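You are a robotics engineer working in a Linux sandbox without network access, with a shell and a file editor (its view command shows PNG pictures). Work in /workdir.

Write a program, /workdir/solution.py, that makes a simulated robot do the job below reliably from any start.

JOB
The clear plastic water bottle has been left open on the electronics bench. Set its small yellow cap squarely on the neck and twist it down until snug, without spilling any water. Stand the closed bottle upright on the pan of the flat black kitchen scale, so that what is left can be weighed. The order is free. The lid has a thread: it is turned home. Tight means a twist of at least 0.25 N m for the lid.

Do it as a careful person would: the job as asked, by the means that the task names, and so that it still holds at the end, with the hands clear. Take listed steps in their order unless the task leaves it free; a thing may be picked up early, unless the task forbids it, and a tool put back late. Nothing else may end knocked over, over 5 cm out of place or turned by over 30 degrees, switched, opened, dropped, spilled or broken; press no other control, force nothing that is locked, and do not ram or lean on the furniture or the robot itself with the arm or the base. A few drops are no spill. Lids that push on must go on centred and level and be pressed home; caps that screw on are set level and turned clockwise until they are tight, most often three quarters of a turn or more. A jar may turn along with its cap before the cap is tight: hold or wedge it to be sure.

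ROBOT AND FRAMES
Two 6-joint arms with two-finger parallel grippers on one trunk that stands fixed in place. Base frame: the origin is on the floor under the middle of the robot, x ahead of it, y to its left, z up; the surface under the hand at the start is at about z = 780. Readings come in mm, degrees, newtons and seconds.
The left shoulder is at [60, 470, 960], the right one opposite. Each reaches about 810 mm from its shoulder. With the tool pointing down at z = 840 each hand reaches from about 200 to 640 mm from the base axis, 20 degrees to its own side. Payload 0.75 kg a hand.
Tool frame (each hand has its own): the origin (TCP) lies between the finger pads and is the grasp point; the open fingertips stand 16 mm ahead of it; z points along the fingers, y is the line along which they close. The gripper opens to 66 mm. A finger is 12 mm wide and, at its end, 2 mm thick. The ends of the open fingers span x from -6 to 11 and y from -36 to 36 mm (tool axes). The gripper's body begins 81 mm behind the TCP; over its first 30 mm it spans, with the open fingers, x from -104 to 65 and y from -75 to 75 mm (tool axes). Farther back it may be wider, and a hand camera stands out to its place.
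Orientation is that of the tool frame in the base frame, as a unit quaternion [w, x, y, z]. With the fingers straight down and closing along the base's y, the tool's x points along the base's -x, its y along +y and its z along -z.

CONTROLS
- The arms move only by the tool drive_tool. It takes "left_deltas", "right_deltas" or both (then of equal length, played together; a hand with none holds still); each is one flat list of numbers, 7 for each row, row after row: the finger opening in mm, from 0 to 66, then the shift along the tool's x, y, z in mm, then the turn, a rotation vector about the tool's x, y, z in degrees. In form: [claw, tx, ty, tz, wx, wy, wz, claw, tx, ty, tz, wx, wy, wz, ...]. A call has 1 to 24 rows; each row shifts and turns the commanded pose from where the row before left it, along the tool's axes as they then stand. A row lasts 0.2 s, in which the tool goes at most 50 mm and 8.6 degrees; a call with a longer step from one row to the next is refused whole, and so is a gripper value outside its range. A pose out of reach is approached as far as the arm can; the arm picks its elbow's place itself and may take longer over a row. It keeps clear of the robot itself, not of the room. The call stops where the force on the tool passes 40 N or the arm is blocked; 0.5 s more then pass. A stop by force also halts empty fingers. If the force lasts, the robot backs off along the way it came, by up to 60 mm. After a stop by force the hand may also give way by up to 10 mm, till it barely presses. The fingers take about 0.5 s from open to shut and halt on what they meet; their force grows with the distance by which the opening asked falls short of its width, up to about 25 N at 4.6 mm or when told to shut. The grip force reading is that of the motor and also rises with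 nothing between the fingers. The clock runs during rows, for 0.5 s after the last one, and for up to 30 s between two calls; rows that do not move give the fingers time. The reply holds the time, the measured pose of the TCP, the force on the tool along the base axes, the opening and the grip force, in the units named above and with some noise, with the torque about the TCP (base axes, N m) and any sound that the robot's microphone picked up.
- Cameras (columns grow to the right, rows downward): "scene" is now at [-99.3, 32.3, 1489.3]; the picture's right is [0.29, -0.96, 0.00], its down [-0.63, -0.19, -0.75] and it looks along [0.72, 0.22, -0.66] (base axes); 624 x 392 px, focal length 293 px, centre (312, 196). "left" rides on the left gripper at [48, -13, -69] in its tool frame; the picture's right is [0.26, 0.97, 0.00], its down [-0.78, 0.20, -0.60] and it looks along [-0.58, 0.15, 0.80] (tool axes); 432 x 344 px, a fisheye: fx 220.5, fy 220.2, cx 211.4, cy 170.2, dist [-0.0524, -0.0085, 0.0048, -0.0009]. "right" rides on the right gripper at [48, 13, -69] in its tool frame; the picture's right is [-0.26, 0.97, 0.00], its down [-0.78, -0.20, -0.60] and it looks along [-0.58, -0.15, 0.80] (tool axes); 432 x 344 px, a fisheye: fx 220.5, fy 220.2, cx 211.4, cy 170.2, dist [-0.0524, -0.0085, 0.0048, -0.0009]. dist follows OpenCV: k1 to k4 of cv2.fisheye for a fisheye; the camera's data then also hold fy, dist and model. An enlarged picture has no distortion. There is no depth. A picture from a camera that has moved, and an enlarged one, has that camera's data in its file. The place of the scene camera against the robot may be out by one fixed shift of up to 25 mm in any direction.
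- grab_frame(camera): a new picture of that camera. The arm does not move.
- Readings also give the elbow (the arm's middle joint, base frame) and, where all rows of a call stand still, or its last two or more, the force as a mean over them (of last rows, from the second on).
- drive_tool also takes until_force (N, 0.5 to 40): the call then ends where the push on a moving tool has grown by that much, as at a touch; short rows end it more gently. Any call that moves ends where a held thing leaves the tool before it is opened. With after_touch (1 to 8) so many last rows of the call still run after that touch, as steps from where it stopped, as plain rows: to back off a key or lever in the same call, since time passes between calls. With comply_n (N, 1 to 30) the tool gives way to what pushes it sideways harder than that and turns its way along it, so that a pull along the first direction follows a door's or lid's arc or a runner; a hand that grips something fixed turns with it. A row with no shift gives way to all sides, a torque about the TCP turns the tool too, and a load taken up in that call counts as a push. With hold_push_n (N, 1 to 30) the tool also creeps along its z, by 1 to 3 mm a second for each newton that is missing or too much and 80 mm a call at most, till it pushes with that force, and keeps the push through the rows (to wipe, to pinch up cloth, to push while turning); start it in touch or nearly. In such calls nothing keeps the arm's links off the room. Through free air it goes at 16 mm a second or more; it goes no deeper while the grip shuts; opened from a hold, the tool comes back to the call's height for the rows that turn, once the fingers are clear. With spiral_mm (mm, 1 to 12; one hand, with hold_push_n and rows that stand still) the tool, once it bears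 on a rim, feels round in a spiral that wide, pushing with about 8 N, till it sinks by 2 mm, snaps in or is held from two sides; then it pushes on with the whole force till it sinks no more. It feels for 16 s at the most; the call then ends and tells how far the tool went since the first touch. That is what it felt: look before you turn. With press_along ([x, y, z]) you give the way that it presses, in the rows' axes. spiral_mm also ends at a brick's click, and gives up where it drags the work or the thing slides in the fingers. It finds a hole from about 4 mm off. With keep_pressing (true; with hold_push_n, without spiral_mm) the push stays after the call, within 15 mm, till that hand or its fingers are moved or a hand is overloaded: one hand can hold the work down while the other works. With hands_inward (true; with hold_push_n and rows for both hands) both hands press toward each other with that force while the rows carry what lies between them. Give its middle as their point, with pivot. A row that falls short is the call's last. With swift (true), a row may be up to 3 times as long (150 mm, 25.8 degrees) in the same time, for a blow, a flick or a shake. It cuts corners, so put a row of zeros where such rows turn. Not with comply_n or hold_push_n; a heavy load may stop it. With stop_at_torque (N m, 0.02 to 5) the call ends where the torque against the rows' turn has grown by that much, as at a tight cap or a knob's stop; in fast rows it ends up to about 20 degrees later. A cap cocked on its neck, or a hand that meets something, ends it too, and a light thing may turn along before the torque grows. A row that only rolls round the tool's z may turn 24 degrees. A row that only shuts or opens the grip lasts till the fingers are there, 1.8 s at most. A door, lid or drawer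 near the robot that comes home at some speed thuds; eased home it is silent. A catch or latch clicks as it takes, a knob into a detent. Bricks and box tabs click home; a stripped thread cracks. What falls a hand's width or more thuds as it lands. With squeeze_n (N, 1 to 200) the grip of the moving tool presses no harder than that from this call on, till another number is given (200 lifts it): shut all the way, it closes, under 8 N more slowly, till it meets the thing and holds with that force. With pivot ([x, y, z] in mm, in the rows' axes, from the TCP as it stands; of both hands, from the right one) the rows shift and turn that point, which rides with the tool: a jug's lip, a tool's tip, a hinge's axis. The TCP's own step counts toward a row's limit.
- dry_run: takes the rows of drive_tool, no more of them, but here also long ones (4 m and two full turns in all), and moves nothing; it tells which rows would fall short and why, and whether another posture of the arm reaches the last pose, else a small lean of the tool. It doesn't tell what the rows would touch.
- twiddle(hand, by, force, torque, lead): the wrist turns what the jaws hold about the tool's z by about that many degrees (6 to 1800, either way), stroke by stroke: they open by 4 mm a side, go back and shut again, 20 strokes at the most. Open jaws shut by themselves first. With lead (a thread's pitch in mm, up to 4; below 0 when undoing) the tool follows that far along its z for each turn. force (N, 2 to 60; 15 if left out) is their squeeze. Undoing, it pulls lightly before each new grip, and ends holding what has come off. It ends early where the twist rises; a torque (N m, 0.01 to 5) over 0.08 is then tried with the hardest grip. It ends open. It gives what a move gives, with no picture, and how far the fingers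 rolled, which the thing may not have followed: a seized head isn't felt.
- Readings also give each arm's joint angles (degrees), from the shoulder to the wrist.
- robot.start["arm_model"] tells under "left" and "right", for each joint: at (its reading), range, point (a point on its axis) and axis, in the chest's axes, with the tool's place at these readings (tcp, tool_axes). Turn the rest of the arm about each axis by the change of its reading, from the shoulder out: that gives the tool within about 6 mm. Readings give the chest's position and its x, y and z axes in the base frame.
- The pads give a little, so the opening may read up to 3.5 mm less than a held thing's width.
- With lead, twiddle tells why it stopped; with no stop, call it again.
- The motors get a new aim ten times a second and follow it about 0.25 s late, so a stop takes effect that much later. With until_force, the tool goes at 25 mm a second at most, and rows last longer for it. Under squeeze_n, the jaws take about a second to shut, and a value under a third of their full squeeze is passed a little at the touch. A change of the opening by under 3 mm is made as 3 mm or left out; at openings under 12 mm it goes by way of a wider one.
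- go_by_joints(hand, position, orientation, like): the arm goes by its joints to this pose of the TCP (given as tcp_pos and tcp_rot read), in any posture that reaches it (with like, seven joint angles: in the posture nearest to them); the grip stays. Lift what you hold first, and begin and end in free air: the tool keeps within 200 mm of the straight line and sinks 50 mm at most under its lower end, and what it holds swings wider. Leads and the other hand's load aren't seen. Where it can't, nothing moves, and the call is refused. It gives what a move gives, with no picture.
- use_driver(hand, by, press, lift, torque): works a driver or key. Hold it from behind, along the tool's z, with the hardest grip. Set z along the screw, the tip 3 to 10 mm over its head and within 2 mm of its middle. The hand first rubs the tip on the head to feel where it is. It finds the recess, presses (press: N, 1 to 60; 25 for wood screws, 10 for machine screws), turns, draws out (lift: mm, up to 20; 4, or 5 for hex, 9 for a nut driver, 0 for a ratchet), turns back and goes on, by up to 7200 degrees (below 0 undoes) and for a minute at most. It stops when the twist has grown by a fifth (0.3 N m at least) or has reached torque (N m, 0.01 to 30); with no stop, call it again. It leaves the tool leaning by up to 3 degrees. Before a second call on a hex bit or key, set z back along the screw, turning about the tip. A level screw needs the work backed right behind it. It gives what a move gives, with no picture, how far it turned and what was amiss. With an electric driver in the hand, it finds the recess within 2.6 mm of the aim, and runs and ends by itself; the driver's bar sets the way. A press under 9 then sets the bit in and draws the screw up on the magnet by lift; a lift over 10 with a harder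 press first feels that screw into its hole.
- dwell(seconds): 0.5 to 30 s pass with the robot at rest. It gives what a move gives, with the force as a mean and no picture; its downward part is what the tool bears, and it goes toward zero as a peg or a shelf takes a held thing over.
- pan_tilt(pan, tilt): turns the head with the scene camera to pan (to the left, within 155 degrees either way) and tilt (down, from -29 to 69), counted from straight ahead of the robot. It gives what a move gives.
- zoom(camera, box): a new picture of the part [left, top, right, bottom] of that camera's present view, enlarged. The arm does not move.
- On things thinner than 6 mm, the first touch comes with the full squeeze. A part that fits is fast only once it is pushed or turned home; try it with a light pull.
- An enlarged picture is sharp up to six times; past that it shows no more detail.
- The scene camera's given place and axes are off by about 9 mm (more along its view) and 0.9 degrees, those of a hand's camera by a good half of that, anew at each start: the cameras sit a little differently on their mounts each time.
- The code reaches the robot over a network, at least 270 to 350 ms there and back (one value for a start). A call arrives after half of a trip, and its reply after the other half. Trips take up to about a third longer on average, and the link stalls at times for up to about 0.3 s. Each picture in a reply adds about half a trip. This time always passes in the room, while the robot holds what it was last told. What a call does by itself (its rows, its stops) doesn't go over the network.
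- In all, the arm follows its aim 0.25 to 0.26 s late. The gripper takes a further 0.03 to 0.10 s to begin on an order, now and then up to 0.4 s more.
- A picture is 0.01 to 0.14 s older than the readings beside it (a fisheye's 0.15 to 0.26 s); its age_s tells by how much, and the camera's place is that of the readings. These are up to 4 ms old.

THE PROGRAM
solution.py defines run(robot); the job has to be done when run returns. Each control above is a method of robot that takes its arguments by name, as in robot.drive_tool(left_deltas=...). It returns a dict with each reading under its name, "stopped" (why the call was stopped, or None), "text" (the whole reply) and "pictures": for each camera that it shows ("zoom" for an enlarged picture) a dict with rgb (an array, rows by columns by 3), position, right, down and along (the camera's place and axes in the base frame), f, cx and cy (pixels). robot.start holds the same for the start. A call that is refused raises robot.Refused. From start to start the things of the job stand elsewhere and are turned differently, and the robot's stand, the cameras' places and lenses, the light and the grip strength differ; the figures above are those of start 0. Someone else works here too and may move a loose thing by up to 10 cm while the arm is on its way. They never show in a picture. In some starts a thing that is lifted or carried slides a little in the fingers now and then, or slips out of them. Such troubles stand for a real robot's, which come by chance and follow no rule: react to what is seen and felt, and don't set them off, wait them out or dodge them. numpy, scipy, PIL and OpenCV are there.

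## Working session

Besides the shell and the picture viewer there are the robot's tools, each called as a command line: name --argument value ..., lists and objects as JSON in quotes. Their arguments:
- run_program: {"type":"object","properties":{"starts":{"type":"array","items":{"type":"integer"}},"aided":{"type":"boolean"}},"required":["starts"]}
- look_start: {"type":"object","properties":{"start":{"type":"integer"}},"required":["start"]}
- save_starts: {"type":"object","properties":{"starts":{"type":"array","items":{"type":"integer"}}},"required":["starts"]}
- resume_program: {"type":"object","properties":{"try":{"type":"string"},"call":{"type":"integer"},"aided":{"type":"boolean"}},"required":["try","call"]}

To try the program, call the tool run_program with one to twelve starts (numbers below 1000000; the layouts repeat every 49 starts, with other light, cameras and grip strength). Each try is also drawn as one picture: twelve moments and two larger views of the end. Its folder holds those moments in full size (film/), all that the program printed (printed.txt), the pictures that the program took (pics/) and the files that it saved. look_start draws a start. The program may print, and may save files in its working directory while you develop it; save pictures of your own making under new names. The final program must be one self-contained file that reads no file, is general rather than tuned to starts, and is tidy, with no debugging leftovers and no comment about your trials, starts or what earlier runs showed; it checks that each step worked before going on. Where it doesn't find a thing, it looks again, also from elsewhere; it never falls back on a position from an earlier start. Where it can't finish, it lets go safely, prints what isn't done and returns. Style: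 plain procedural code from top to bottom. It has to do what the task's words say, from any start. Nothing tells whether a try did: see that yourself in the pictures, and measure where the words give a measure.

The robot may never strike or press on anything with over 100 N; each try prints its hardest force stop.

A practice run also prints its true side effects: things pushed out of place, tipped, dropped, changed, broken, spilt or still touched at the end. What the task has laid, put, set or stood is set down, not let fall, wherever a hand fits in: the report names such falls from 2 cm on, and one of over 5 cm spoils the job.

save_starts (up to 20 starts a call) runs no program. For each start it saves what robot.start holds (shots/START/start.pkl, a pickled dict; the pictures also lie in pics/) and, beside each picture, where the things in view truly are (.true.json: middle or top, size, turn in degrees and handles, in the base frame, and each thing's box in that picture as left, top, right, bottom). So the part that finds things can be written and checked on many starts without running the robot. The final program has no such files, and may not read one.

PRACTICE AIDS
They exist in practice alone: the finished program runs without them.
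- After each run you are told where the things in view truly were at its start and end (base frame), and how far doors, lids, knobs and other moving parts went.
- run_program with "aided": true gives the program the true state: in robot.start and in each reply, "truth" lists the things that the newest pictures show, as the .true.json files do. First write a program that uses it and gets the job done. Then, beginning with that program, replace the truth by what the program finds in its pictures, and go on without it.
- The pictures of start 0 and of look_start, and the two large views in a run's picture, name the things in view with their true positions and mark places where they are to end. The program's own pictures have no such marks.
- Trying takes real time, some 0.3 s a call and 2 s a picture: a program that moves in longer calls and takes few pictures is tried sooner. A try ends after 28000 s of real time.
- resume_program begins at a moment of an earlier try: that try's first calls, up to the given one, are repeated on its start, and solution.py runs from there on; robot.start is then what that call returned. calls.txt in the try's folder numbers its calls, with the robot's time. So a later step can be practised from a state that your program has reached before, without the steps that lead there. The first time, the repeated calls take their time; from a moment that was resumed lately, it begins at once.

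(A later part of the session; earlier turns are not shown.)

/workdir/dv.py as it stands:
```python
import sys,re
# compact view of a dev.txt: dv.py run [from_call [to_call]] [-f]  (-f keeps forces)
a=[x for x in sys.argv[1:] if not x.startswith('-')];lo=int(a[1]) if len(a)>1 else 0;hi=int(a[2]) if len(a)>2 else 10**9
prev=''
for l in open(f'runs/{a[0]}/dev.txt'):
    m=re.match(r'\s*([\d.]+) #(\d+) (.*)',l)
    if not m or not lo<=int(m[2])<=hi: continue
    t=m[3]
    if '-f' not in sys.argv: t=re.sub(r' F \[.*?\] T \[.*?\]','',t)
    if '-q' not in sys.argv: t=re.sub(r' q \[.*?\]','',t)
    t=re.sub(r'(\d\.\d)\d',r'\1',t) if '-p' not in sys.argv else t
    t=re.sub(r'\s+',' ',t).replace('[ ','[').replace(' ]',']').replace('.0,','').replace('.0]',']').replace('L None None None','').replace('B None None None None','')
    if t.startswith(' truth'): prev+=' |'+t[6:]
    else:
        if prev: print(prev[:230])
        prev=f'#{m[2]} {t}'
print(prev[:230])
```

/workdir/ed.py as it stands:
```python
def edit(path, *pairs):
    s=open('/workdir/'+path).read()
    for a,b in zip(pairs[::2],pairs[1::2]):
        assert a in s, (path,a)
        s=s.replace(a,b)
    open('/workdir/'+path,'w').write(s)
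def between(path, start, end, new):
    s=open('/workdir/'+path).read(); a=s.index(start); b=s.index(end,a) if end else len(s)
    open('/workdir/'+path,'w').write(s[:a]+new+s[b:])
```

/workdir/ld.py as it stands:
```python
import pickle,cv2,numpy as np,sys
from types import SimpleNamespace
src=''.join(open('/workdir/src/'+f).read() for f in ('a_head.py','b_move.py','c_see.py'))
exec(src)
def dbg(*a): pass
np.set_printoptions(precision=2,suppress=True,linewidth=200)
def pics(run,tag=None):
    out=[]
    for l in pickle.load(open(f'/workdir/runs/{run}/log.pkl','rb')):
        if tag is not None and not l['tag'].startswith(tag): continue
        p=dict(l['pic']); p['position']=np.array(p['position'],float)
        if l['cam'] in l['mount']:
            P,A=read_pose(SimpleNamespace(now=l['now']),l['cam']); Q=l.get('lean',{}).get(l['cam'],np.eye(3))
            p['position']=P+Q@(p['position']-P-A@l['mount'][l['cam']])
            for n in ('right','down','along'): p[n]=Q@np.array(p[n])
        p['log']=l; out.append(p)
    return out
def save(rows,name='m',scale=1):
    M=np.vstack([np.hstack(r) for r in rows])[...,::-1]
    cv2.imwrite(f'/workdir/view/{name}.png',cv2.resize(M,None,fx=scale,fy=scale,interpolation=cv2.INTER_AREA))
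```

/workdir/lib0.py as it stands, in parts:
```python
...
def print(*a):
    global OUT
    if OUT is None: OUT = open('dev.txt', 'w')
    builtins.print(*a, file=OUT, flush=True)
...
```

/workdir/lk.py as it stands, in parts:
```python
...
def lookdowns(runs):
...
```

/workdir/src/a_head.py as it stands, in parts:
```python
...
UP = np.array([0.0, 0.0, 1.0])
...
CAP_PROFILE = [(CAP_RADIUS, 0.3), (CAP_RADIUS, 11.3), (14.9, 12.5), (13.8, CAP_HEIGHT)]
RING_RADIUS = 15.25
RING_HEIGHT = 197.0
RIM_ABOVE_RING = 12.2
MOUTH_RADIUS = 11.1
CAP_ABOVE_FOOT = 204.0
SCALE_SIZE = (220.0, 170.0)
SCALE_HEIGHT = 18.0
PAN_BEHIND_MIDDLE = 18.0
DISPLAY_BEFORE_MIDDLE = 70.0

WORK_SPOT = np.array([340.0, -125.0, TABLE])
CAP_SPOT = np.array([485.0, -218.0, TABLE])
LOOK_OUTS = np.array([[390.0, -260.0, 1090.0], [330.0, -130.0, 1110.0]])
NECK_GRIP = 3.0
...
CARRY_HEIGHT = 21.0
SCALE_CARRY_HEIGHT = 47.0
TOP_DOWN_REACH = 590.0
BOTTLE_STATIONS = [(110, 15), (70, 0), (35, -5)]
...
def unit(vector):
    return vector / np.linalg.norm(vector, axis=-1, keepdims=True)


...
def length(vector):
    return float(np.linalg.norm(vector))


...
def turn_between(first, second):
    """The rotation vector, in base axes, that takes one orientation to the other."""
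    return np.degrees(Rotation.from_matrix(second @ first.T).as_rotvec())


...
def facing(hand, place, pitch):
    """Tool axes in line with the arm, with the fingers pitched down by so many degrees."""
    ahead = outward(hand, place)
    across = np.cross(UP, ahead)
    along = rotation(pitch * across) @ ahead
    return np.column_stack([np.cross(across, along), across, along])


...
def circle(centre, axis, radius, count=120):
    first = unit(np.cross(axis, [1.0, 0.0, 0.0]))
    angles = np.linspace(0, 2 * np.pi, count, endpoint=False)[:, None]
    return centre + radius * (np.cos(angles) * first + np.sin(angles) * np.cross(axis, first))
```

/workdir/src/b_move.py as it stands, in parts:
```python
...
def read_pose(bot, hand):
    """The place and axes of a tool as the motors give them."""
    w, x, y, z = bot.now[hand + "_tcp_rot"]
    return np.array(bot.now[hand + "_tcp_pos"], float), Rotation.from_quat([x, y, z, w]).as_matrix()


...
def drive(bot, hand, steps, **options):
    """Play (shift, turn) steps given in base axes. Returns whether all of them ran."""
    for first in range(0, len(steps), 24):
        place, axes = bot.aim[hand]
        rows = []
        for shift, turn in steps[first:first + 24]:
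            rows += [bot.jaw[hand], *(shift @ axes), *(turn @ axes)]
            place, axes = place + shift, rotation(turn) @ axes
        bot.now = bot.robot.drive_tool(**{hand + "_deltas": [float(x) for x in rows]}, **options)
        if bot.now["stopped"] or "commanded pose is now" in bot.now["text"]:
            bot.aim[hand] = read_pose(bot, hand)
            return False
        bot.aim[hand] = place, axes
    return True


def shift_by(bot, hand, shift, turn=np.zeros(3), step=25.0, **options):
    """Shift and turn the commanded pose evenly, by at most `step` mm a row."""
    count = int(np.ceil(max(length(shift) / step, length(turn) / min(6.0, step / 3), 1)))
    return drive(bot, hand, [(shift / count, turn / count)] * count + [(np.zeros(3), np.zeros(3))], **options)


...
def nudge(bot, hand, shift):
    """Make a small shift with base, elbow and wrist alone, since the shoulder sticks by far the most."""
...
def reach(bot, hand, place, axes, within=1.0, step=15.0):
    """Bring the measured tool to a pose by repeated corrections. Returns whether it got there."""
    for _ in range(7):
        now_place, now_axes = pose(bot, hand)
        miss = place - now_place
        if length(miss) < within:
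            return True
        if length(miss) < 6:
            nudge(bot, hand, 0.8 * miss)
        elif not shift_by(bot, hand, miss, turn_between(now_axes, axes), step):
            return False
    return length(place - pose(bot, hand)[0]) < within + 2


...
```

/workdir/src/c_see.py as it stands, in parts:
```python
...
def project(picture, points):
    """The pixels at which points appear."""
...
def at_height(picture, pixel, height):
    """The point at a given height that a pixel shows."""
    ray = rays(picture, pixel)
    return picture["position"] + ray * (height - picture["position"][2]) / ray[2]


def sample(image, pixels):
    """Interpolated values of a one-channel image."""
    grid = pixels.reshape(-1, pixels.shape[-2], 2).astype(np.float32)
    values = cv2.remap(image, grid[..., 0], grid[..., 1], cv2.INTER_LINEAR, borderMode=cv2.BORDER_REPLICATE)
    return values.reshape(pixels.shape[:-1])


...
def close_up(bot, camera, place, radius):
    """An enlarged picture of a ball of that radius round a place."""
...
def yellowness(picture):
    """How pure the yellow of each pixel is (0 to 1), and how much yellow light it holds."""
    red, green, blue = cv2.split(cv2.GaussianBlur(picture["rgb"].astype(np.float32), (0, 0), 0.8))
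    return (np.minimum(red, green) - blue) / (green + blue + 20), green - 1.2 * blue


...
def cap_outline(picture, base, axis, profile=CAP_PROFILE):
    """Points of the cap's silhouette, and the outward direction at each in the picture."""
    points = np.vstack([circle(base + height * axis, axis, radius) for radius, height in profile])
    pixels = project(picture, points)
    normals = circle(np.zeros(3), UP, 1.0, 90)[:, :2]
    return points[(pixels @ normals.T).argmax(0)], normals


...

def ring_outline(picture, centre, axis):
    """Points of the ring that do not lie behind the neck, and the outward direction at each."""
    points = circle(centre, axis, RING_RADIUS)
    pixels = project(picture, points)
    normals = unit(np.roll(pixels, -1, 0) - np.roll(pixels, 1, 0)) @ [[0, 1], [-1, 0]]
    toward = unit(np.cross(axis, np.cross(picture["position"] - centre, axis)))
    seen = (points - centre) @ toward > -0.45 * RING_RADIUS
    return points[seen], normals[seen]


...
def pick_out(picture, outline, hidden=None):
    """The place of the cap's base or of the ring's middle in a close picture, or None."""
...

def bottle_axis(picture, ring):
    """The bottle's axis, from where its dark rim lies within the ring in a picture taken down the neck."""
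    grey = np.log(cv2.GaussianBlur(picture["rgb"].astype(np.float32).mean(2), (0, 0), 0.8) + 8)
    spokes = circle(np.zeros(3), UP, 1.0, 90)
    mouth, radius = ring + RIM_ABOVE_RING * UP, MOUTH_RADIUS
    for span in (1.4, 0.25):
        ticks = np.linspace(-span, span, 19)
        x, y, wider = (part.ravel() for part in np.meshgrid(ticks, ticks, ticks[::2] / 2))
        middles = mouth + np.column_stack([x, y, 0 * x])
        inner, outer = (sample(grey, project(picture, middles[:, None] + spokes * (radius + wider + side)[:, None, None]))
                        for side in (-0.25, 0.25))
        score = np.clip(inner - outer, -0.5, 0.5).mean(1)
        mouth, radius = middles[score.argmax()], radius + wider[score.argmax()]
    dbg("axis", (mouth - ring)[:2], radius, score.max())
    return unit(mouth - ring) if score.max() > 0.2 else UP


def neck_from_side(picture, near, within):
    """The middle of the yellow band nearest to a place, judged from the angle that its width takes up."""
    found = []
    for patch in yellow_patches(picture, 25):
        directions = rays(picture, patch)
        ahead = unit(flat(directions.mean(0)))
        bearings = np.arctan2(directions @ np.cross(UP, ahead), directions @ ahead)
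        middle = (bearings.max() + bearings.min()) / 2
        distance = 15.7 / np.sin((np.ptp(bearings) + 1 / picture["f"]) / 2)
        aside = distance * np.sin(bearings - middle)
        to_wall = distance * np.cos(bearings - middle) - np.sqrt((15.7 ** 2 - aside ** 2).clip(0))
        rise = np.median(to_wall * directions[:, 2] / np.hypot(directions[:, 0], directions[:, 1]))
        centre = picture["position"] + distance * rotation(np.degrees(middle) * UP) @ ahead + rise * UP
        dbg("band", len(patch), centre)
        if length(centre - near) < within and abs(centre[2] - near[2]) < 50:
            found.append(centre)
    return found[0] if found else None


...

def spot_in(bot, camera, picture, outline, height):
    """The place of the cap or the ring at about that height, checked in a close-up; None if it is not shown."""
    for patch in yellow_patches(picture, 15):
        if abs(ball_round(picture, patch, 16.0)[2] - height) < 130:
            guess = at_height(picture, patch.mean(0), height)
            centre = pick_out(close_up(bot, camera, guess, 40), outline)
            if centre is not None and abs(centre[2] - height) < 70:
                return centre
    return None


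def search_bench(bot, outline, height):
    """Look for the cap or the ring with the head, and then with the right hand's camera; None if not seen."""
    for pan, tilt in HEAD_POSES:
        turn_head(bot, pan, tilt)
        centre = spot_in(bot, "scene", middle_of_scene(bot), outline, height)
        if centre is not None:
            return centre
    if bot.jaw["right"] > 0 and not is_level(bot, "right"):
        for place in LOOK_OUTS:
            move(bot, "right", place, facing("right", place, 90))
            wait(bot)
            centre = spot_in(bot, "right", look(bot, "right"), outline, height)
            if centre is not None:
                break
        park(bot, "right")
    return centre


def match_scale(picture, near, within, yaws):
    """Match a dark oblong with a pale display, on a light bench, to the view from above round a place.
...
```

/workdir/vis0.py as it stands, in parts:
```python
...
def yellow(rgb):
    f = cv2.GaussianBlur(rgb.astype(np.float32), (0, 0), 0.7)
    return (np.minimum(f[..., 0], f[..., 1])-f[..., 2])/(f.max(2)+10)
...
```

```bash
cd /workdir && cat > t6.py <<'E'
import pickle,glob,numpy as np
for d in sorted(glob.glob('runs/03[02]_start*'),key=lambda x:int(x.split('start')[1])):
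    L=pickle.load(open(d+'/log.pkl','rb')); last={}; ev=[]
    for l in L:
        for t in l['truth'] or []:
            c=t.get('centre') or t.get('top') or t.get('middle')
            if c is None: continue
            n=t['name']; held=l['now']['left_width']<50 if n=='water bottle' else False
            if n in last and np.linalg.norm(np.array(c)-last[n])>12:
                if n=='water bottle' and (l['now']['left_width']<50 or l['now']['right_width']<45): pass
                elif n=='lid' and l['now']['right_width']<45: pass
                else: ev.append((n,l['call'],last[n].tolist(),c))
            last[n]=np.array(c)
    print(d,ev[:4])
print(list(last))
E
python3 t6.py; cat runs/032_start10/printed.txt | tail -5
```

```text
runs/030_start0 [('cotton swab', 23, [791.0, -135.0, 782.0], [805.0, -144.0, 782.0]), ('cotton swab', 23, [805.0, -144.0, 782.0], [819.0, -153.0, 782.0]), ('water bottle', 60, [409.0, 102.0, 911.0], [412.0, 95.0, 886.0]), ('lid', 117, [481.0, -215.0, 832.0], [486.0, -217.0, 786.0])]
runs/032_start1 [('water bottle', 90, [351.0, 79.0, 909.0], [359.0, 74.0, 886.0]), ('lid', 291, [346.0, -125.0, 1007.0], [347.0, -123.0, 993.0]), ('cotton swab', 438, [819.0, -153.0, 782.0], [791.0, -135.0, 782.0]), ('cotton swab', 438, [791.0, -135.0, 782.0], [805.0, -144.0, 782.0])]
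runs/032_start2 [('cotton swab', 24, [791.0, -185.0, 782.0], [805.0, -194.0, 782.0]), ('cotton swab', 24, [805.0, -194.0, 782.0], [819.0, -203.0, 782.0]), ('water bottle', 67, [374.0, 36.0, 907.0], [378.0, 30.0, 886.0]), ('lid', 266, [337.0, -133.0, 1007.0], [337.0, -134.0, 993.0])]
runs/030_start3 [('lid', 175, [339.0, -131.0, 1006.0], [340.0, -130.0, 993.0])]
runs/032_start4 [('cotton swab', 28, [791.0, -185.0, 782.0], [805.0, -194.0, 782.0]), ('water bottle', 69, [367.0, 32.0, 909.0], [373.0, 25.0, 886.0]), ('cotton swab', 151, [805.0, -194.0, 782.0], [819.0, -203.0, 782.0]), ('lid', 244, [341.0, -132.0, 1007.0], [341.0, -132.0, 993.0])]
runs/032_start5 [('water bottle', 64, [356.0, 66.0, 908.0], [362.0, 61.0, 886.0]), ('lid', 211, [349.0, -127.0, 1008.0], [350.0, -126.0, 993.0]), ('cotton swab', 374, [819.0, -153.0, 782.0], [791.0, -135.0, 782.0]), ('cotton swab', 374, [791.0, -135.0, 782.0], [805.0, -144.0, 782.0])]
runs/032_start6 [('water bottle', 66, [369.0, 23.0, 910.0], [372.0, 15.0, 886.0]), ('lid', 190, [333.0, -137.0, 1007.0], [335.0, -137.0, 993.0]), ('cotton swab', 341, [819.0, -203.0, 782.0], [791.0, -185.0, 782.0]), ('cotton swab', 341, [791.0, -185.0, 782.0], [805.0, -194.0, 782.0])]
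runs/030_start7 [('water bottle', 64, [418.0, 180.0, 909.0], [423.0, 175.0, 886.0]), ('cotton swab', 127, [791.0, -85.0, 782.0], [819.0, -103.0, 782.0]), ('lid', 259, [345.0, -128.0, 1007.0], [346.0, -128.0, 993.0])]
runs/032_start8 [('water bottle', 93, [355.0, 54.0, 910.0], [360.0, 49.0, 886.0]), ('lid', 217, [349.0, -126.0, 1008.0], [350.0, -126.0, 993.0]), ('cotton swab', 343, [819.0, -153.0, 782.0], [791.0, -135.0, 782.0]), ('cotton swab', 343, [791.0, -135.0, 782.0], [805.0, -144.0, 782.0])]
runs/032_start9 [('lid', 515, [352.0, -126.0, 1008.0], [485.0, -219.0, 786.0]), ('lid', 866, [351.0, -127.0, 1006.0], [351.0, -127.0, 993.0]), ('cotton swab', 1003, [819.0, -153.0, 782.0], [791.0, -135.0, 782.0]), ('cotton swab', 1003, [791.0, -135.0, 782.0], [805.0, -144.0, 782.0])]
runs/032_start10 [('cotton swab', 29, [791.0, -135.0, 782.0], [805.0, -144.0, 782.0]), ('cotton swab', 29, [805.0, -144.0, 782.0], [819.0, -153.0, 782.0]), ('water bottle', 49, [487.0, 15.0, 906.0], [491.0, 14.0, 887.0]), ('water bottle', 88, [397.0, 111.0, 909.0], [405.0, 106.0, 886.0])]
runs/032_start11 [('cotton swab', 23, [791.0, -135.0, 782.0], [805.0, -144.0, 782.0]), ('cotton swab', 23, [805.0, -144.0, 782.0], [819.0, -153.0, 782.0]), ('water bottle', 60, [452.0, 146.0, 908.0], [459.0, 142.0, 886.0]), ('lid', 240, [393.0, 4.0, 952.0], [485.0, -219.0, 786.0])]
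runs/032_start24 [('cotton swab', 23, [791.0, -85.0, 782.0], [805.0, -94.0, 782.0]), ('cotton swab', 23, [805.0, -94.0, 782.0], [819.0, -103.0, 782.0]), ('water bottle', 66, [378.0, 162.0, 911.0], [381.0, 156.0, 886.0]), ('lid', 211, [320.0, -134.0, 1009.0], [321.0, -133.0, 993.0])]
runs/032_start25 [('cotton swab', 109, [791.0, -85.0, 782.0], [805.0, -94.0, 782.0]), ('cotton swab', 109, [805.0, -94.0, 782.0], [819.0, -103.0, 782.0]), ('water bottle', 151, [356.0, 122.0, 910.0], [363.0, 116.0, 886.0]), ('lid', 334, [328.0, -131.0, 1009.0], [328.0, -131.0, 993.0])]
runs/032_start37 [('cotton swab', 29, [791.0, -135.0, 782.0], [805.0, -144.0, 782.0]), ('cotton swab', 29, [805.0, -144.0, 782.0], [819.0, -153.0, 782.0]), ('water bottle', 74, [390.0, 82.0, 910.0], [399.0, 79.0, 886.0]), ('lid', 222, [333.0, -127.0, 1008.0], [334.0, -126.0, 993.0])]
['water bottle', 'kitchen scale pan', 'lid', 'propeller tray', 'kitchen scale tare button', 'throttle stick', 'radio transmitter', 'kitchen scale', 'microfibre cloth', 'radio power key', 'arming switch', 'cotton swab', 'anti-static brush', 'dish sponge', 'pitch stick', 'mug', 'flux remover spray trigger', 'flux remover spray']
GiveUp the closed bottle could not be found
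```

```bash
cd /workdir && for s in 1 2 4 5 6 8 9 10 24 25 37; do echo "== $s"; python3 dv.py 032_start$s | awk '/checkpoint free/{f=1} f' | grep -E "pick_out closed|scale|OFFSET|CHECK|gripped" | head -9 | cut -c1-170; done | head -60
```

```text
== 1
#386 pick_out closed_outline 6538 [337.8 -118.3 979.8] [354.9 -123.0 960.3] 0.9
#387 scale 0.8 [680.4 -134.8 765.3] 0
#389 pick_out closed_outline 6538 [338.1 -118.4 979.5] [354.9 -123.0 960.5] 0.9
#402 gripped right p [358.9 -131.1 968.5] err [-1.2 -0.4 -3.6] rerr [-0.7 0. 0.1] w 27.0 | B [346 -124 887] 97.0 0 [780 993] L [346 -124 990] 12.0 0
#404 pick_out closed_outline 6236 [343.6 -119.8 974.3] [357.5 -123.6 958.4] 0.7
#404 OFFSET [1.3 -7.4 10] [357.5 -123.6 958.4]
#438 scale 0.6 [680.4 -140.8 765.3] 0
#463 pick_out closed_outline 3434 [686.9 -128.6 973.6] [700.5 -130.8 965.4] 0.8
#464 scale 0.6 [677.4 -137.8 765.3] 0
== 2
#354 pick_out closed_outline 7481 [335.1 -141.0 986.9] [347.0 -144.8 973.8] 0.9
#355 scale 0.8 [683.0 -191.3 778.8] 0
#357 pick_out closed_outline 7484 [335.1 -141.0 986.9] [347.0 -144.8 973.8] 0.9
#369 gripped right p [352.5 -155.5 973.4] err [-2.0 -1.1 -6.3] rerr [-0.7 0.6 0.] w 29.1 | B [339 -140 887] 6.0 1 [780 994] L [340 -140 990] 19.0 1
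#371 pick_out closed_outline 7400 [337.4 -141.9 986.3] [351.3 -146.0 971.3] 0.8
#371 OFFSET [1.1 -9.4 2] [351.3 -146.0 971.3]
#403 scale 0.7 [680.0 -194.3 778.8] 0
#427 pick_out closed_outline 3822 [717.1 -184.2 984.1] [721.0 -185.0 982.2] 0.9
#428 scale 0.7 [680.0 -188.3 778.8] 0
== 4
#326 pick_out closed_outline 7711 [337.5 -117.5 985.9] [353.1 -122.0 968.5] 0.9
#327 scale 0.8 [692.2 -185.5 773.5] 0
#329 pick_out closed_outline 7712 [337.5 -117.5 985.9] [353.1 -122.0 968.6] 0.9
#340 gripped right p [324. -106.6 969.8] err [-0.5 -2.6 -5.6] rerr [-0.7 0.5 -0.] w 27.7 | B [342 -129 887] 6.0 0 [780 993] L [342 -128 990] 15.0 0
#342 pick_out closed_outline 7653 [343.2 -118.1 979.6] [354.1 -121.2 967.1] 0.8
#342 OFFSET [-30.1 14.6 2.6] [354.1 -121.2 967.1]
#378 scale 0.6 [692.2 -188.5 773.5] 0
#404 pick_out closed_outline 3994 [704.1 -184.1 983.8] [705.7 -184.6 983.6] 0.9
#405 scale 0.6 [689.2 -182.5 773.5] 0
== 5
#324 pick_out closed_outline 5825 [343.2 -135.9 1007.5] [359.1 -140.6 991] 0.8
#325 scale 0.7 [692.3 -157.3 796] 0
#327 pick_out closed_outline 5817 [342.8 -135.7 1008.1] [359.6 -140.8 990.5] 0.8
#338 gripped right p [348.3 -121.2 976.] err [-0.9 -1.1 -5.1] rerr [-0.6 0.4 0.1] w 28.6 | B [350 -124 887] 72.0 0 [780 993] L [351 -124 990] -93.0 0
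#340 pick_out closed_outline 5655 [344.4 -135.7 1008] [360.4 -140.7 990.9] 0.9
#340 OFFSET [-12.1 19.5 -14.9] [360.4 -140.7 990.9]
#374 scale 0.7 [686.3 -160.3 796] 0
#403 pick_out closed_outline 3182 [666.7 -146.8 1042.4] [722.4 -155.9 1007.4] 0.8
#404 scale 0.6 [686.3 -151.3 796] 0
== 6
#289 pick_out closed_outline 5940 [361.2 -107.4 978.5] [380.7 -111.8 957.2] 0.9
#290 scale 0.7 [727. -160.6 762.2] 0
#292 pick_out closed_outline 5940 [361.2 -107.4 978.5] [380.6 -111.8 957.4] 0.9
#303 gripped right p [339.1 -142.6 977.7] err [-1.5 -0.8 -3.7] rerr [-0.5 0.5 0.1] w 26.9 | B [336 -138 887] -169.0 1 [780 994] L [337 -138 990] -75.0 1
#305 pick_out closed_outline 6033 [369.9 -109.6 971.4] [383.5 -113.1 956.5] 0.8
#305 OFFSET [-44.4 -29.4 21.1] [383.5 -113.1 956.5]
#341 scale 0.7 [724. -163.6 762.2] 0
#367 pick_out closed_outline 3314 [715.4 -148.8 997.8] [755.8 -156.1 972.6] 0.8
#368 scale 0.7 [724. -163.6 762.2] 0
== 8
#293 pick_out closed_outline 4887 [355.1 -139.0 997] [370.5 -143.7 981.1] 0.9
#294 scale 0.7 [694.6 -148.8 786.1] 0
#296 pick_out closed_outline 4887 [355.1 -139.0 997] [370.5 -143.7 981.1] 0.9
#307 gripped right p [357.2 -130.9 962.] err [-0.9 -2.2 -6.1] rerr [-0.9 0.7 -0.1] w 30.2 | B [351 -134 887] -23.0 0 [780 993] L [352 -134 990] 18.0 0
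#309 pick_out closed_outline 4991 [356.5 -138.7 996.2] [372.8 -143.4 979.5] 0.9
#309 OFFSET [-15.6 12.5 -17.5] [372.8 -143.4 979.5]
#343 scale 0.6 [691.6 -154.8 786.1] 0
#368 pick_out closed_outline 2533 [709.4 -142.1 989.3] [713.1 -142.9 987.8] 0.8
#369 scale 0.6 [691.6 -148.8 786.1] 0
```

```bash
cd /workdir && cat > t7.py <<'E'
exec(open('ld.py').read())
import re,glob,os
if not os.path.exists('view/weigh.pkl'):
    W=[]
    for s in (1,2,4,5,6,8,9,24,25,37):
        run=f'032_start{s}'; L=open(f'runs/{run}/dev.txt').read().split('checkpoint free')[1].split('\n')
        byc={p['log']['call']:p for p in pics(run)}
        call=lambda key:[int(re.search(r'#(\d+)',l)[1]) for l in L if key in l]
        sc=call(' scale '); off=call('OFFSET')[0]; chk=call('CHECK')[0]
        po=call('pick_out closed'); last=[c for c in po if c<chk][-1]
        nums=lambda s:np.array(re.findall(r'-?\d+\.?\d*',s),float)
        start=nums(re.search(r' p \[(.*?)\]',[l for l in L if 'gripped' in l][0])[1]); end=nums(re.search(r' p \[(.*?)\]',[l for l in L if 'lower right' in l and int(re.search(r'#(\d+)',l)[1])<chk][-1])[1])
        W.append(dict(run=run,first=byc[po[0]],scale=byc[sc[0]],held=byc[off],placed=byc[last],scale2=byc[chk],start=start,end=end))
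    pickle.dump(W,open('view/weigh.pkl','wb'))
W=pickle.load(open('view/weigh.pkl','rb'))
def T(p,n):
    t=[x for x in p['log']['truth'] if x['name']==n][0]; return np.array(t.get('centre') or t.get('top'),float)
R0=RING_RADIUS;CP=list(CAP_PROFILE)
for shrink in (0,0.15,0.28,None):
    def closed_outline(picture, base, axis):
        return cap_outline(picture, base, axis, [(r-(shrink or 0),h) for r,h in [(R0, RING_HEIGHT - CAP_ABOVE_FOOT - 1)] + CP])
    E=[]
    for w in W:
        first=pick_out(w['first'],closed_outline); bench=first[2]-204 if shrink is not None else 780
        lev=lambda p,b,z: at_height(p,project(p,b),z)
        pic=w['scale']; mid=at_height(pic,np.array([pic['cx'],pic['cy']]),bench+9); pan=match_scale(pic,mid,380,[0])[1]
        held=lev(w['held'],pick_out(w['held'],closed_outline),bench+204); placed=lev(w['placed'],pick_out(w['placed'],closed_outline),bench+222)
        pan2=match_scale(w['scale2'],pan,135,[0])[1]
        tp=T(w['scale'],'kitchen scale pan'); tb0=T(w['held'],'lid'); tb1=T(w['placed'],'lid')
        arm=(tb1-tb0)-(w['end']-w['start'])
        E.append([*((pan-held)-(tp-tb0))[:2],*arm[:2],*((pan-held)-(tp-tb0)+arm)[:2],*((placed-pan)-(tb1-tp))[:2],*((placed-pan2)-(tb1-tp))[:2],bench])
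    E=np.array(E); print('shrink',shrink,'  way(2) arm(2) placement(2) check(2) check2(2) bench'); print(E.mean(0).round(1)); print(E.std(0).round(1))
print(E.round(0))
E
python3 t7.py
```

```text
Traceback (most recent call last):
  File "/workdir/t7.py", line 29, in <module>
    tp=T(w['scale'],'kitchen scale pan'); tb0=T(w['held'],'lid'); tb1=T(w['placed'],'lid')
                                                                      ~^^^^^^^^^^^^^^^^^^^
  File "/workdir/t7.py", line 17, in T
    t=[x for x in p['log']['truth'] if x['name']==n][0]; return np.array(t.get('centre') or t.get('top'),float)
      ~~~~~~~~~~~~~~~~~~~~~~~~~~~~~~~~~~~~~~~~~~~~~~^^^
IndexError: list index out of range
```

```bash
cd /workdir && python3 - <<'E'
exec(open('ed.py').read())
edit('t7.py',"def T(p,n):\n    t=[x for x in p['log']['truth'] if x['name']==n][0]","def T(p,n):\n    t=([x for x in p['log']['truth'] if x['name']==n]+[x for x in p['log']['truth'] if x['name']=='water bottle'])[0]")
E
python3 t7.py
```

```text
shrink 0   way(2) arm(2) placement(2) check(2) check2(2) bench
[  4.3   2.1   0.9   4.2   5.1   6.4   9.7   0.2  13.6   0.2 770.6]
[ 5.   2.3  7.2  4.3  9.   4.6  1.4  1.1  1.9  2.2 10.1]
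shrink 0.15   way(2) arm(2) placement(2) check(2) check2(2) bench
[  4.1   1.8   0.9   4.2   5.    6.1   7.3   0.5  10.9   0.5 774. ]
[ 4.8  1.6  7.2  4.3  8.8  3.9  1.5  0.8  2.4  2.7 10. ]
shrink 0.28   way(2) arm(2) placement(2) check(2) check2(2) bench
[  3.7   1.4   0.9   4.2   4.6   5.6   5.6   1.    9.2   1.6 776.8]
[ 4.9  2.   7.2  4.3  8.8  4.1  1.5  0.6  2.3  1.4 10.1]
shrink None   way(2) arm(2) placement(2) check(2) check2(2) bench
[  2.8   1.1   0.9   4.2   3.7   5.3   4.3   1.7   6.7   1.4 780. ]
[5.8 1.8 7.2 4.3 8.8 4.7 6.6 1.6 8.  3.2 0. ]
[[ -8.   2.  -5.   4. -13.   5.  -3.   2.  -3.   5. 780.]
 [ -6.   4.  15.   5.   9.   9.   6.   1.   3.  -2. 780.]
 [  8.  -3.  -9.   2.  -1.  -2.  -2.   5.   1.   5. 780.]
 [  9.   1.   7.   2.  16.   3.  14.  -0.  20.  -6. 780.]
 [  3.   2.   6.   3.   9.   5.  -6.   4.  -6.   4. 780.]
 [ -0.  -1.  -8.  10.  -8.   9.   5.  -0.   8.  -0. 780.]
 [ 10.   1.  -2.   4.   8.   5.  16.   3.  19.   3. 780.]
 [  5.   3.   2.   7.   7.  10.   5.   1.  11.   1. 780.]
 [  6.   1.   6.  -5.  12.  -4.   6.   2.   9.   2. 780.]
 [  2.   1.  -4.  11.  -2.  11.  -0.  -0.   3.   3. 780.]]
```

```bash
cd /workdir && grep -h ">>" runs/0*/dev.txt | sed 's/^.*>> //; s/[0-9.]\+/N/g' | sort | uniq -c | sort -rn | head -20 | cut -c1-420; python3 dv.py 032_start11 104 135 | cut -c1-260 | head -30
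```

```text
     98 drive_tool ['right hand out of reach, approached as far as the arm can: row N (row N: the arm is stretched; short by N mm and N degrees)']
     60 drive_tool ['stops so far: N, the hardest at N N']
      8 drive_tool ['stopped in row N (right hand): the force on the tool passed its limit at N N (the readings are from after the stop); the commanded pose is now the measured one']
      6 drive_tool ['stopped in row N (left hand): the held thing left the tool; the commanded pose is now the measured one']
      4 drive_tool ['right hand out of reach, approached as far as the arm can: row N (row N: the arm would meet the other arm; short by N mm and N degrees)']
      3 drive_tool ['stops so far: N, the hardest at N N', 'stopped in row N (left hand): the force on the tool passed its limit at N N (the readings are from after the stop); the commanded pose is now the measured one']
      2 twiddle ['stopped: the force on the tool changed by as much as was asked; the commanded pose is now the measured one', 'fingers rolled: N', 'strokes: N']
      2 twiddle ['fingers rolled: N', 'strokes: N']
      2 twiddle ['fingers rolled: N', 'strokes: N', 'stopped: the jaws are shut, and hold nothing']
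      2 dry_run ['every row is in reach']
      2 drive_tool ['stopped in row N (right hand): the held thing left the tool; the commanded pose is now the measured one']
      1 pan_tilt ['stops so far: N, the hardest at N N']
      1 drive_tool ['stopped in row N (right hand): the force on the tool passed its limit at N N (the readings are from after the stop) (hand on the other arm); the commanded pose is now the measured one']
      1 drive_tool ['right hand out of reach, approached as far as the arm can: row N (row N: the arm is stretched; short by N mm and N degrees)', 'stopped in row N (right hand): the arm was blocked (hand on something outside); the commanded pose is now the measured one']
      1 drive_tool ['heard: thud']
#108 pick_out cap_outline 34407 [488.4 -217.9 819.8] [487.8 -217.9 821.4] 0.7
#108 cap sits [-1.7 -0.2 17.5] 30.1 | B [459 142 887] 69.0 0 [780 993] L [487 -216 830] -103.0 1
#109 pick_out cap_outline 35286 [488.3 -218.1 819.9] [487.7 -218.0 821.4] 0.7
#109 cap sits [-1.6 -0.2 17.6] 30.1 | B [459 142 887] 69.0 0 [780 993] L [487 -216 830] -103.0 1
#113  >> drive_tool ['right hand out of reach, approached as far as the arm can: row 6 (row 6: the arm is stretched; short by 8.0 mm and 1.0 degrees)']
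#114  >> drive_tool ['right hand out of reach, approached as far as the arm can: row 1 (row 1: the arm is stretched; short by 10.0 mm and 1.0 degrees)']
#115  >> drive_tool ['right hand out of reach, approached as far as the arm can: row 1 (row 1: the arm is stretched; short by 10.0 mm and 1.0 degrees)']
#116  >> drive_tool ['right hand out of reach, approached as far as the arm can: row 1 (row 1: the arm is stretched; short by 13.0 mm and 1.0 degrees)']
#117  >> drive_tool ['right hand out of reach, approached as far as the arm can: row 1 (row 1: the arm is stretched; short by 12.0 mm and 1.0 degrees)']
#118  >> drive_tool ['right hand out of reach, approached as far as the arm can: row 1 (row 1: the arm is stretched; short by 11.0 mm and 1.0 degrees)']
#119  >> drive_tool ['right hand out of reach, approached as far as the arm can: row 1 (row 1: the arm is stretched; short by 11.0 mm and 1.0 degrees)']
#120  >> drive_tool ['right hand out of reach, approached as far as the arm can: row 1 (row 1: the arm is stretched; short by 12.0 mm and 1.0 degrees)']
#121  >> drive_tool ['right hand out of reach, approached as far as the arm can: row 1 (row 1: the arm is stretched; short by 11.0 mm and 1.0 degrees)']
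#122  >> drive_tool ['right hand out of reach, approached as far as the arm can: row 1 (row 1: the arm is stretched; short by 11.0 mm and 1.0 degrees)']
#123  >> drive_tool ['right hand out of reach, approached as far as the arm can: row 1 (row 1: the arm is stretched; short by 10.0 mm and 1.0 degrees)']
#124  >> drive_tool ['right hand out of reach, approached as far as the arm can: row 1 (row 1: the arm is stretched; short by 5.0 mm and 0.0 degrees)']
#125  >> drive_tool ['right hand out of reach, approached as far as the arm can: row 1 (row 1: the arm is stretched; short by 6.0 mm and 0.0 degrees)']
#126 look down right p [520.3 -193.4 1027.6] err [-6.0 -2253.8 -81.8] rerr [-4.7 2. -146.9] w 30.1
#127 pick_out ring_outline 1285 [530.4 398.4 949.5] [530.4 398.4 949.5] 0.0
#127 pick_out ring_outline 268 [454.6 797.3 672.6] [454.6 797.3 672.6] 0.0
#128  >> drive_tool ['right hand out of reach, approached as far as the arm can: row 1 (row 1: the arm is stretched; short by 12.0 mm and 1.0 degrees)']
#130  >> drive_tool ['right hand out of reach, approached as far as the arm can: row 6 (row 6: the arm is stretched; short by 13.0 mm and 0.0 degrees)']
#131  >> drive_tool ['right hand out of reach, approached as far as the arm can: row 4 (row 4: the arm is stretched; short by 10.0 mm and 0.0 degrees)']
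#132  >> drive_tool ['right hand out of reach, approached as far as the arm can: row 4 (row 4: the arm is stretched; short by 12.0 mm and 0.0 degrees)']
#133  >> drive_tool ['right hand out of reach, approached as far as the arm can: row 3 (row 3: the arm is stretched; short by 12.0 mm and 0.0 degrees)']
#134  >> drive_tool ['right hand out of reach, approached as far as the arm can: row 5 (row 5: the arm is stretched; short by 12.0 mm and 0.0 degrees)']
#135  >> drive_tool ['right hand out of reach, approached as far as the arm can: row 6 (row 6: the arm is stretched; short by 12.0 mm and 0.0 degrees)']
```

```bash
cd /workdir && python3 dv.py 032_start10 343 480 | grep -E "carry|gripped|>>" | sed 's/rerr \[[^]]*\]//; s/| B \[[^]]*\] [-0-9.]* /|/' | cut -c1-150 | head -50; ls runs/032_start10/pics | tail -5; ls runs/032_start10/pics | wc -l
```

```text
#343 gripped right p [377.1 -135.5 968.] err [-0.5 0.6 -2.7]  w 28.1 |0 [780 993] L [363 -124 990] 18.0 0
#347 carry right p [377.4 -136.6 968.2] err [-0.2 -0.4 -14.5]  w 27.7 |0 [780 993] L [363 -125 990] 18.0 0
#349 carry right p [377.2 -136.6 968.2] err [-0.1 -1.5 -26.5]  w 27.7 |0 [780 993] L [363 -125 990] 18.0 0
#351 carry right p [375.9 -135.2 977.2] err [-1.3 -1.2 -29.5]  w 27.7 |1 [789 1003] L [361 -124 999] 19.0 1
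#353 carry right p [377.5 -136.7 989.3] err [-0.9 -2.4 -29.4]  w 27.7 |2 [795 1011] L [362 -126 1007] 18.0 2
#355 carry right p [377.2 -133.9 995.7] err [-0.8 -0.8 -29.7]  w 27.4 |6 [780 1001] L [361 -125 993] 19.0 7
#357  >> drive_tool ['stopped in row 6 (right hand): the held thing left the tool; the commanded pose is now the measured one']
#357 carry right p [403.4 -134.5 1019.2] err [0. 0. 0.]  w 0.0
#387 gripped right p [373.1 -99.5 968.1] err [-0.6 0.0 2.1]  w 28.1 |0 [780 993] L [358 -89 990] -26.0 0
#391 carry right p [373. -99.3 968.] err [-0.7 0.2 -9.9]  w 28.1 |0 [780 993] L [358 -89 990] -26.0 0
#393 carry right p [372.4 -99.5 969.8] err [-1.4 0.2 -20.1]  w 28.1 |1 [781 995] L [358 -90 992] -26.0 1
#395 carry right p [373.4 -100.3 978.8] err [-1.1 -0.5 -23.1]  w 28.1 |1 [790 1004] L [358 -91 1000] -26.0 1
#397 carry right p [372.9 -100.9 990.1] err [-1.3 -1.9 -23.8]  w 28.1 |2 [801 1016] L [358 -91 1012] -26.0 2
#399 carry right p [373.4 -100.1 995.9] err [-1.0 -2.5 -24]  w 28.1 |2 [807 1022] L [358 -91 1018] -26.0 2
#401 carry right p [398.9 -102.4 1011.4] err [-3.2 -0.3 -20.5]  w 27.7 |3 [822 1038] L [384 -93 1033] -28.0 3
#403 carry right p [426.1 -108. 1025.8] err [-3.6 -1.3 -9.8]  w 27.7 |3 [835 1053] L [411 -99 1047] -31.0 3
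#405 carry right p [453.5 -112.7 1019.6] err [-3.8 -1.4 -5.3]  w 27.7 |3 [830 1046] L [439 -102 1041] -33.0 3
#407 carry right p [480.5 -116.9 1013.4] err [-4.4 -1.1 -7]  w 27.7 |2 [824 1039] L [467 -106 1035] -36.0 2
#409 carry right p [509.8 -122.2 1014.9] err [-2.8 -1.8 -7.2]  w 27.7 |2 [825 1040] L [496 -111 1036] -38.0 2
#411 carry right p [536.4 -125.4 1015.1] err [-3.8 -0.5 -7.2]  w 27.7 |2 [825 1041] L [523 -114 1036] -40.0 2
#413 carry right p [563.5 -130.5 1014.7] err [-4.3 -0.9 -7.6]  w 27.7 |2 [825 1040] L [550 -118 1037] -42.0 2
#415 carry right p [591.9 -134.4 1014.] err [-3.5 -0.2 -8.7]  w 27.7 |2 [825 1040] L [579 -122 1036] -44.0 2
#417 carry right p [618.4 -140.5 1012.5] err [-4.6 -1.5 -11.3]  w 27.7 |1 [823 1038] L [606 -128 1034] -46.0 1
#419 carry right p [647.1 -144.8 1016.1] err [-3.6 -1.5 -10.3]  w 27.7 |2 [827 1042] L [635 -132 1038] -47.0 2
#421 carry right p [675.5 -147.8 1013.4] err [-2.8 -0.1 -12]  w 27.7 |2 [824 1039] L [664 -135 1035] -49.0 2
#423 carry right p [696.2 -151.4 1013.6] err [-2.6 1.0 -13.5]  w 27.7 |2 [824 1040] L [685 -139 1036] -50.0 2
#464 gripped right p [703.1 -147.5 985.3] err [-0.4 1.0 -1.8]  w 28.5 |0 [798 1011] L [692 -134 1008] -50.0 0
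#468 carry right p [703.9 -147.2 985.3] err [0.3 1.3 -13.8]  w 28.5 |0 [798 1011] L [693 -133 1008] -50.0 0
#470 carry right p [703.8 -147.1 985.3] err [1.0 1.7 -25.8]  w 28.5 |0 [798 1011] L [693 -133 1008] -50.0 0
#472 carry right p [703.8 -147.3 985.3] err [1.7 1.9 -37.8]  w 28.5 |0 [798 1011] L [693 -133 1008] -51.0 0
#474 carry right p [703.5 -147. 985.6] err [2.1 2.4 -49.5]  w 28.5 |0 [798 1012] L [693 -133 1009] -50.0 0
#476 carry right p [703.4 -146.9 986.8] err [2.4 3.0 -60.3]  w 28.5 |0 [800 1013] L [693 -133 1010] -50.0 0
#478 carry right p [703.5 -147.1 988.1] err [2.8 3.4 -71]  w 28.5 |0 [801 1015] L [693 -133 1011] -50.0 0
#480 carry right p [704.6 -147.4 991.5] err [4.3 3.5 -79.6]  w 28.5
635_scene.png
636_zoom.json
636_zoom.png
637_zoom.json
637_zoom.png
438
```

```bash
cd /workdir && cp -r src src_v2 && python3 - <<'E'
exec(open('ed.py').read())
# --- constants
edit('src/a_head.py',
"MOUTH_RADIUS = 11.1\n","MOUTH_RADIUS = 11.1\nBODY_BELOW_RING = 55.0\nBODY_RADIUS = 29.9\n",
"SCALE_CARRY_HEIGHT = 47.0\n","SCALE_CARRY_HEIGHT = 43.0\nMOST_SAG = 45.0\n",
"DISPLAY_BEFORE_MIDDLE = 70.0\n","DISPLAY_BEFORE_MIDDLE = 70.0\nON_PAN = 35.0\nON_SCALE = 130.0\nCLEAR_OF_SCALE = 195.0\n")
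# --- motion
edit('src/b_move.py','''if bot.now["stopped"] or "commanded pose is now" in bot.now["text"]:''',
'''if bot.now["stopped"] or "commanded pose is now" in bot.now["text"] or "out of reach" in bot.now["text"]:''',
'''        if length(miss) < 6:
            nudge(bot, hand, 0.8 * miss)
        elif not shift_by(bot, hand, miss, turn_between(now_axes, axes), step):
            return False
''','''        if length(miss) < 6:
            nudge(bot, hand, 0.8 * miss)
        elif not shift_by(bot, hand, miss, turn_between(now_axes, axes), step):
            return False
''')
# --- seeing
between('src/c_see.py','def closed_outline','def ring_outline','''def closed_outline(picture, base, axis):
    """The silhouette that the cap and the ring under it make together on the closed bottle."""
    profile = [(RING_RADIUS, RING_HEIGHT - CAP_ABOVE_FOOT - 1)] + CAP_PROFILE
    return cap_outline(picture, base, axis, [(radius - 0.28, height) for radius, height in profile])


''')
between('src/c_see.py','def bottle_axis','def neck_from_side','''def match_circle(picture, usable, centre, radius, within, contrast):
    """Find a level circle near a guess, across which the picture darkens outward by about that contrast.

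    Only `usable` pixels count. Returns its centre and the share of it that is seen.
    """
    grey = np.log(cv2.GaussianBlur(picture["rgb"].astype(np.float32).mean(2), (0, 0), 0.9) + 8)
    spokes = circle(np.zeros(3), UP, 1.0)
    for span, step in ((within, 0.3), (0.3, 0.05)):
        ticks = np.arange(-span, span + step / 2, step)
        x, y, wider = (part.ravel() for part in np.meshgrid(ticks, ticks, [-0.2, -0.1, 0, 0.1, 0.2]))
        middles = centre + np.column_stack([x, y, 0 * x])
        inner, outer = (project(picture, middles[:, None] + spokes * (radius + wider + side)[:, None, None])
                        for side in (-0.28, 0.28))
        darkening = np.clip((sample(grey, inner) - sample(grey, outer)) / contrast, -1, 1)
        share = np.mean(darkening * sample(usable, outer), axis=1)
        centre = middles[share.argmax()]
    return centre, share.max()


def bottle_axis(picture, ring):
    """The bottle's axis, from where its mouth and its body lie against the ring in a picture taken down the neck.

    Returns the axis, and whether the mouth is plain, as it only is from nearly straight above.
    """
    grey = picture["rgb"].mean(2)
    beside_ring = (grey > 0.47 * np.percentile(grey, 90)).astype(np.float32)
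    cv2.fillConvexPoly(beside_ring, project(picture, circle(ring, UP, RING_RADIUS + 0.6)).astype(np.int32), 0)
    body, body_share = match_circle(picture, cv2.erode(beside_ring, np.ones((9, 9))),
                                    ring - BODY_BELOW_RING * UP, BODY_RADIUS, 9, 0.08)
    axis = unit(ring - body) if body_share > 0.1 else UP
    mouth, mouth_share = match_circle(picture, np.ones_like(beside_ring), ring + RIM_ABOVE_RING * axis, MOUTH_RADIUS, 0.9, 0.5)
    dbg("axis", np.degrees(axis[:2]), body_share, np.degrees(unit(mouth - ring)[:2]), mouth_share)
    if mouth_share < 0.55:
        return axis, False
    return unit(unit(mouth - ring) + axis * (body_share > 0.1)), True


''')
between('src/c_see.py','def spot_in','def search_bench','''def yellow_spots(picture):
    """The pixels that stand out most from their surroundings by being yellow."""
    purity = yellowness(picture)[0]
    around = cv2.morphologyEx(cv2.GaussianBlur(purity, (0, 0), 2), cv2.MORPH_OPEN, np.ones((35, 35)))
    excess = cv2.GaussianBlur(purity - np.maximum(around, np.median(purity)), (0, 0), 1.6)
    peaks = np.argwhere((excess == cv2.dilate(excess, np.ones((25, 25)))) & (excess > 0.06))
    return peaks[np.argsort(-excess[tuple(peaks.T)])][:, ::-1].astype(float)


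def spot_in(bot, camera, picture, outline, height):
    """The place of the cap or the ring at about that height, checked in a close-up; None if it is not shown."""
    guesses = [at_height(picture, pixel, height) for pixel in yellow_spots(picture)]
    for guess in [guess for guess in guesses if 150 < guess[0] < 850 and abs(guess[1]) < 500][:6]:
        centre = pick_out(close_up(bot, camera, guess, 40), outline)
        if centre is not None and abs(centre[2] - height) < 70:
            return centre
    return None


''')
E
cat > t8.py <<'E'
exec(open('ld.py').read())
import time
D=pickle.load(open('view/lookdowns.pkl','rb'))
def dbg(*a):
    if a[0]=='axis': print('   ',*[np.round(x,2) for x in a[1:]],end=' ')
for run,c,p,nxt in D:
    ring=pick_out(p,ring_outline); print(run,c,end=''); t=time.time()
    a,ok=bottle_axis(p,ring); Q=p['log']['lean']['right']; P,A=read_pose(SimpleNamespace(now=p['log']['now']),'right'); F=facing('right',P,90)
    print('->',np.degrees((Q.T@a)[:2])@F[:2,:2],ok,'%.2f'%(time.time()-t))
E
python3 t8.py
```

```text
030_start0 201    [ 2.34 -2.44] 0.3 [ 1.64 -1.74] 0.76 -> [ 0.35 -2.87] True 0.48
030_start0 204    [ 0.21 -0.63] 0.29 [ 0.44 -0.86] 0.73 -> [ 0.41 -3.13] True 0.34
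030_start3 118    [-0.68 -2.03] 0.27 [ 0.73 -1.33] 0.7 -> [ 1.24 -1.13] True 0.32
030_start3 120    [-1.67 -0.31] 0.25 [-1.43  0.39] 0.66 -> [ 1.6  -0.33] True 0.30
030_start7 204    [-0.99 -2.39] 0.21 [-0.99 -1.69] 0.66 -> [ 2.2  -0.56] True 0.36
030_start7 208    [0.16 0.47] 0.22 [-1.49 -0.24] 0.65 -> [2.37 0.  ] True 0.30
032_start1 183    [ 1.2  -0.78] 0.35 [ 0.73 -1.02] 0.76 -> [ 0.04 -1.32] True 0.31
032_start1 186    [0.63 0.21] 0.34 [ 0.16 -0.26] 0.76 -> [ 0.01 -1.33] True 0.32
032_start10 197    [ 2.13 -0.57] 0.32 [ 2.13 -1.28] 0.67 -> [-0.76 -2.2 ] True 0.38
032_start10 201    [-0.52  0.68] 0.28 [0.65 0.91] 0.7 -> [-0.88 -1.91] True 0.37
032_start11 328    [-0.16  3.79] 0.15 [-0.16  2.62] 0.59 -> [-2.2   2.34] True 0.43
032_start11 330    [0.21 0.47] 0.26 [ 0.44 -0.24] 0.65 -> [-2.15  1.95] True 0.30
032_start2 224    [ 2.08 -3.48] 0.31 [ 1.61 -2.78] 0.68 -> [ 1.16 -3.44] True 0.28
032_start2 226    [ 0.36 -0.  ] 0.29 [-0.57 -1.64] 0.54 -> [ 1.07 -3.38] False 0.29
032_start24 170    [1.25 2.5 ] 0.28 [0.07 0.85] 0.77 -> [-1.71  0.58] True 0.29
032_start24 172    [1.09 1.25] 0.28 [-0.08  0.08] 0.77 -> [-1.73  0.63] True 0.29
032_start25 263    [ 4.57 -1.76] 0.37 [ 1.75 -0.59] 0.68 -> [-1.07 -3.2 ] True 0.33
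032_start25 266    [ 2.13 -0.99] 0.33 [ 0.49 -0.99] 0.78 -> [-0.77 -3.41] True 0.31
032_start37 181    [0.26 1.25] 0.25 [-0.44  0.08] 0.7 -> [-0.44  0.5 ] True 0.29
032_start37 182    [0.94 1.25] 0.25 [-0.    0.08] 0.71 -> [-0.42  0.53] True 0.30
032_start4 166    [-4.2   4.25] 0.24 [-3.5   4.02] 0.47 -> [-0.33  5.96] False 0.30
032_start4 168    [-1.77  2.65] 0.27 [-1.77  2.89] 0.63 -> [-0.43  5.49] True 0.30
032_start5 168    [-1.35 -2.6 ] 0.33 [-1.82 -2.37] 0.71 -> [ 2.92 -0.43] True 0.30
032_start5 171    [1.15 0.36] 0.36 [ 0.44 -0.11] 0.8 -> [ 2.45 -0.71] True 0.44
032_start6 152    [ 0.16 -3.59] 0.29 [-0.31 -1.71] 0.66 -> [ 2.08 -1.64] True 0.30
032_start6 155    [ 0.26 -1.77] 0.26 [ 0.03 -1.07] 0.75 -> [ 2.29 -1.96] True 0.31
032_start8 184    [0.31 1.46] 0.24 [0.55 1.69] 0.66 -> [-1.45  0.75] True 0.33
032_start8 187    [-0.26 -0.42] 0.25 [0.21 0.05] 0.69 -> [-1.43  0.72] True 0.31
032_start9 118    [-3.84  2.39] 0.19 [-4.77  4.02] 0.46 -> [0.81 4.45] False 0.33
032_start9 120    [-4.83  1.3 ] 0.22 [-5.28  3.87] 0.41 -> [1.16 4.48] False 0.49
032_start9 549    [0. 0.] 0.05 [-3.98  1.64] 0.32 -> [-3.91 -1.7 ] False 0.31
032_start9 552    [0. 0.] 0.07 [-0.47 -3.05] 0.37 -> [-3.9  -1.73] False 0.30
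```

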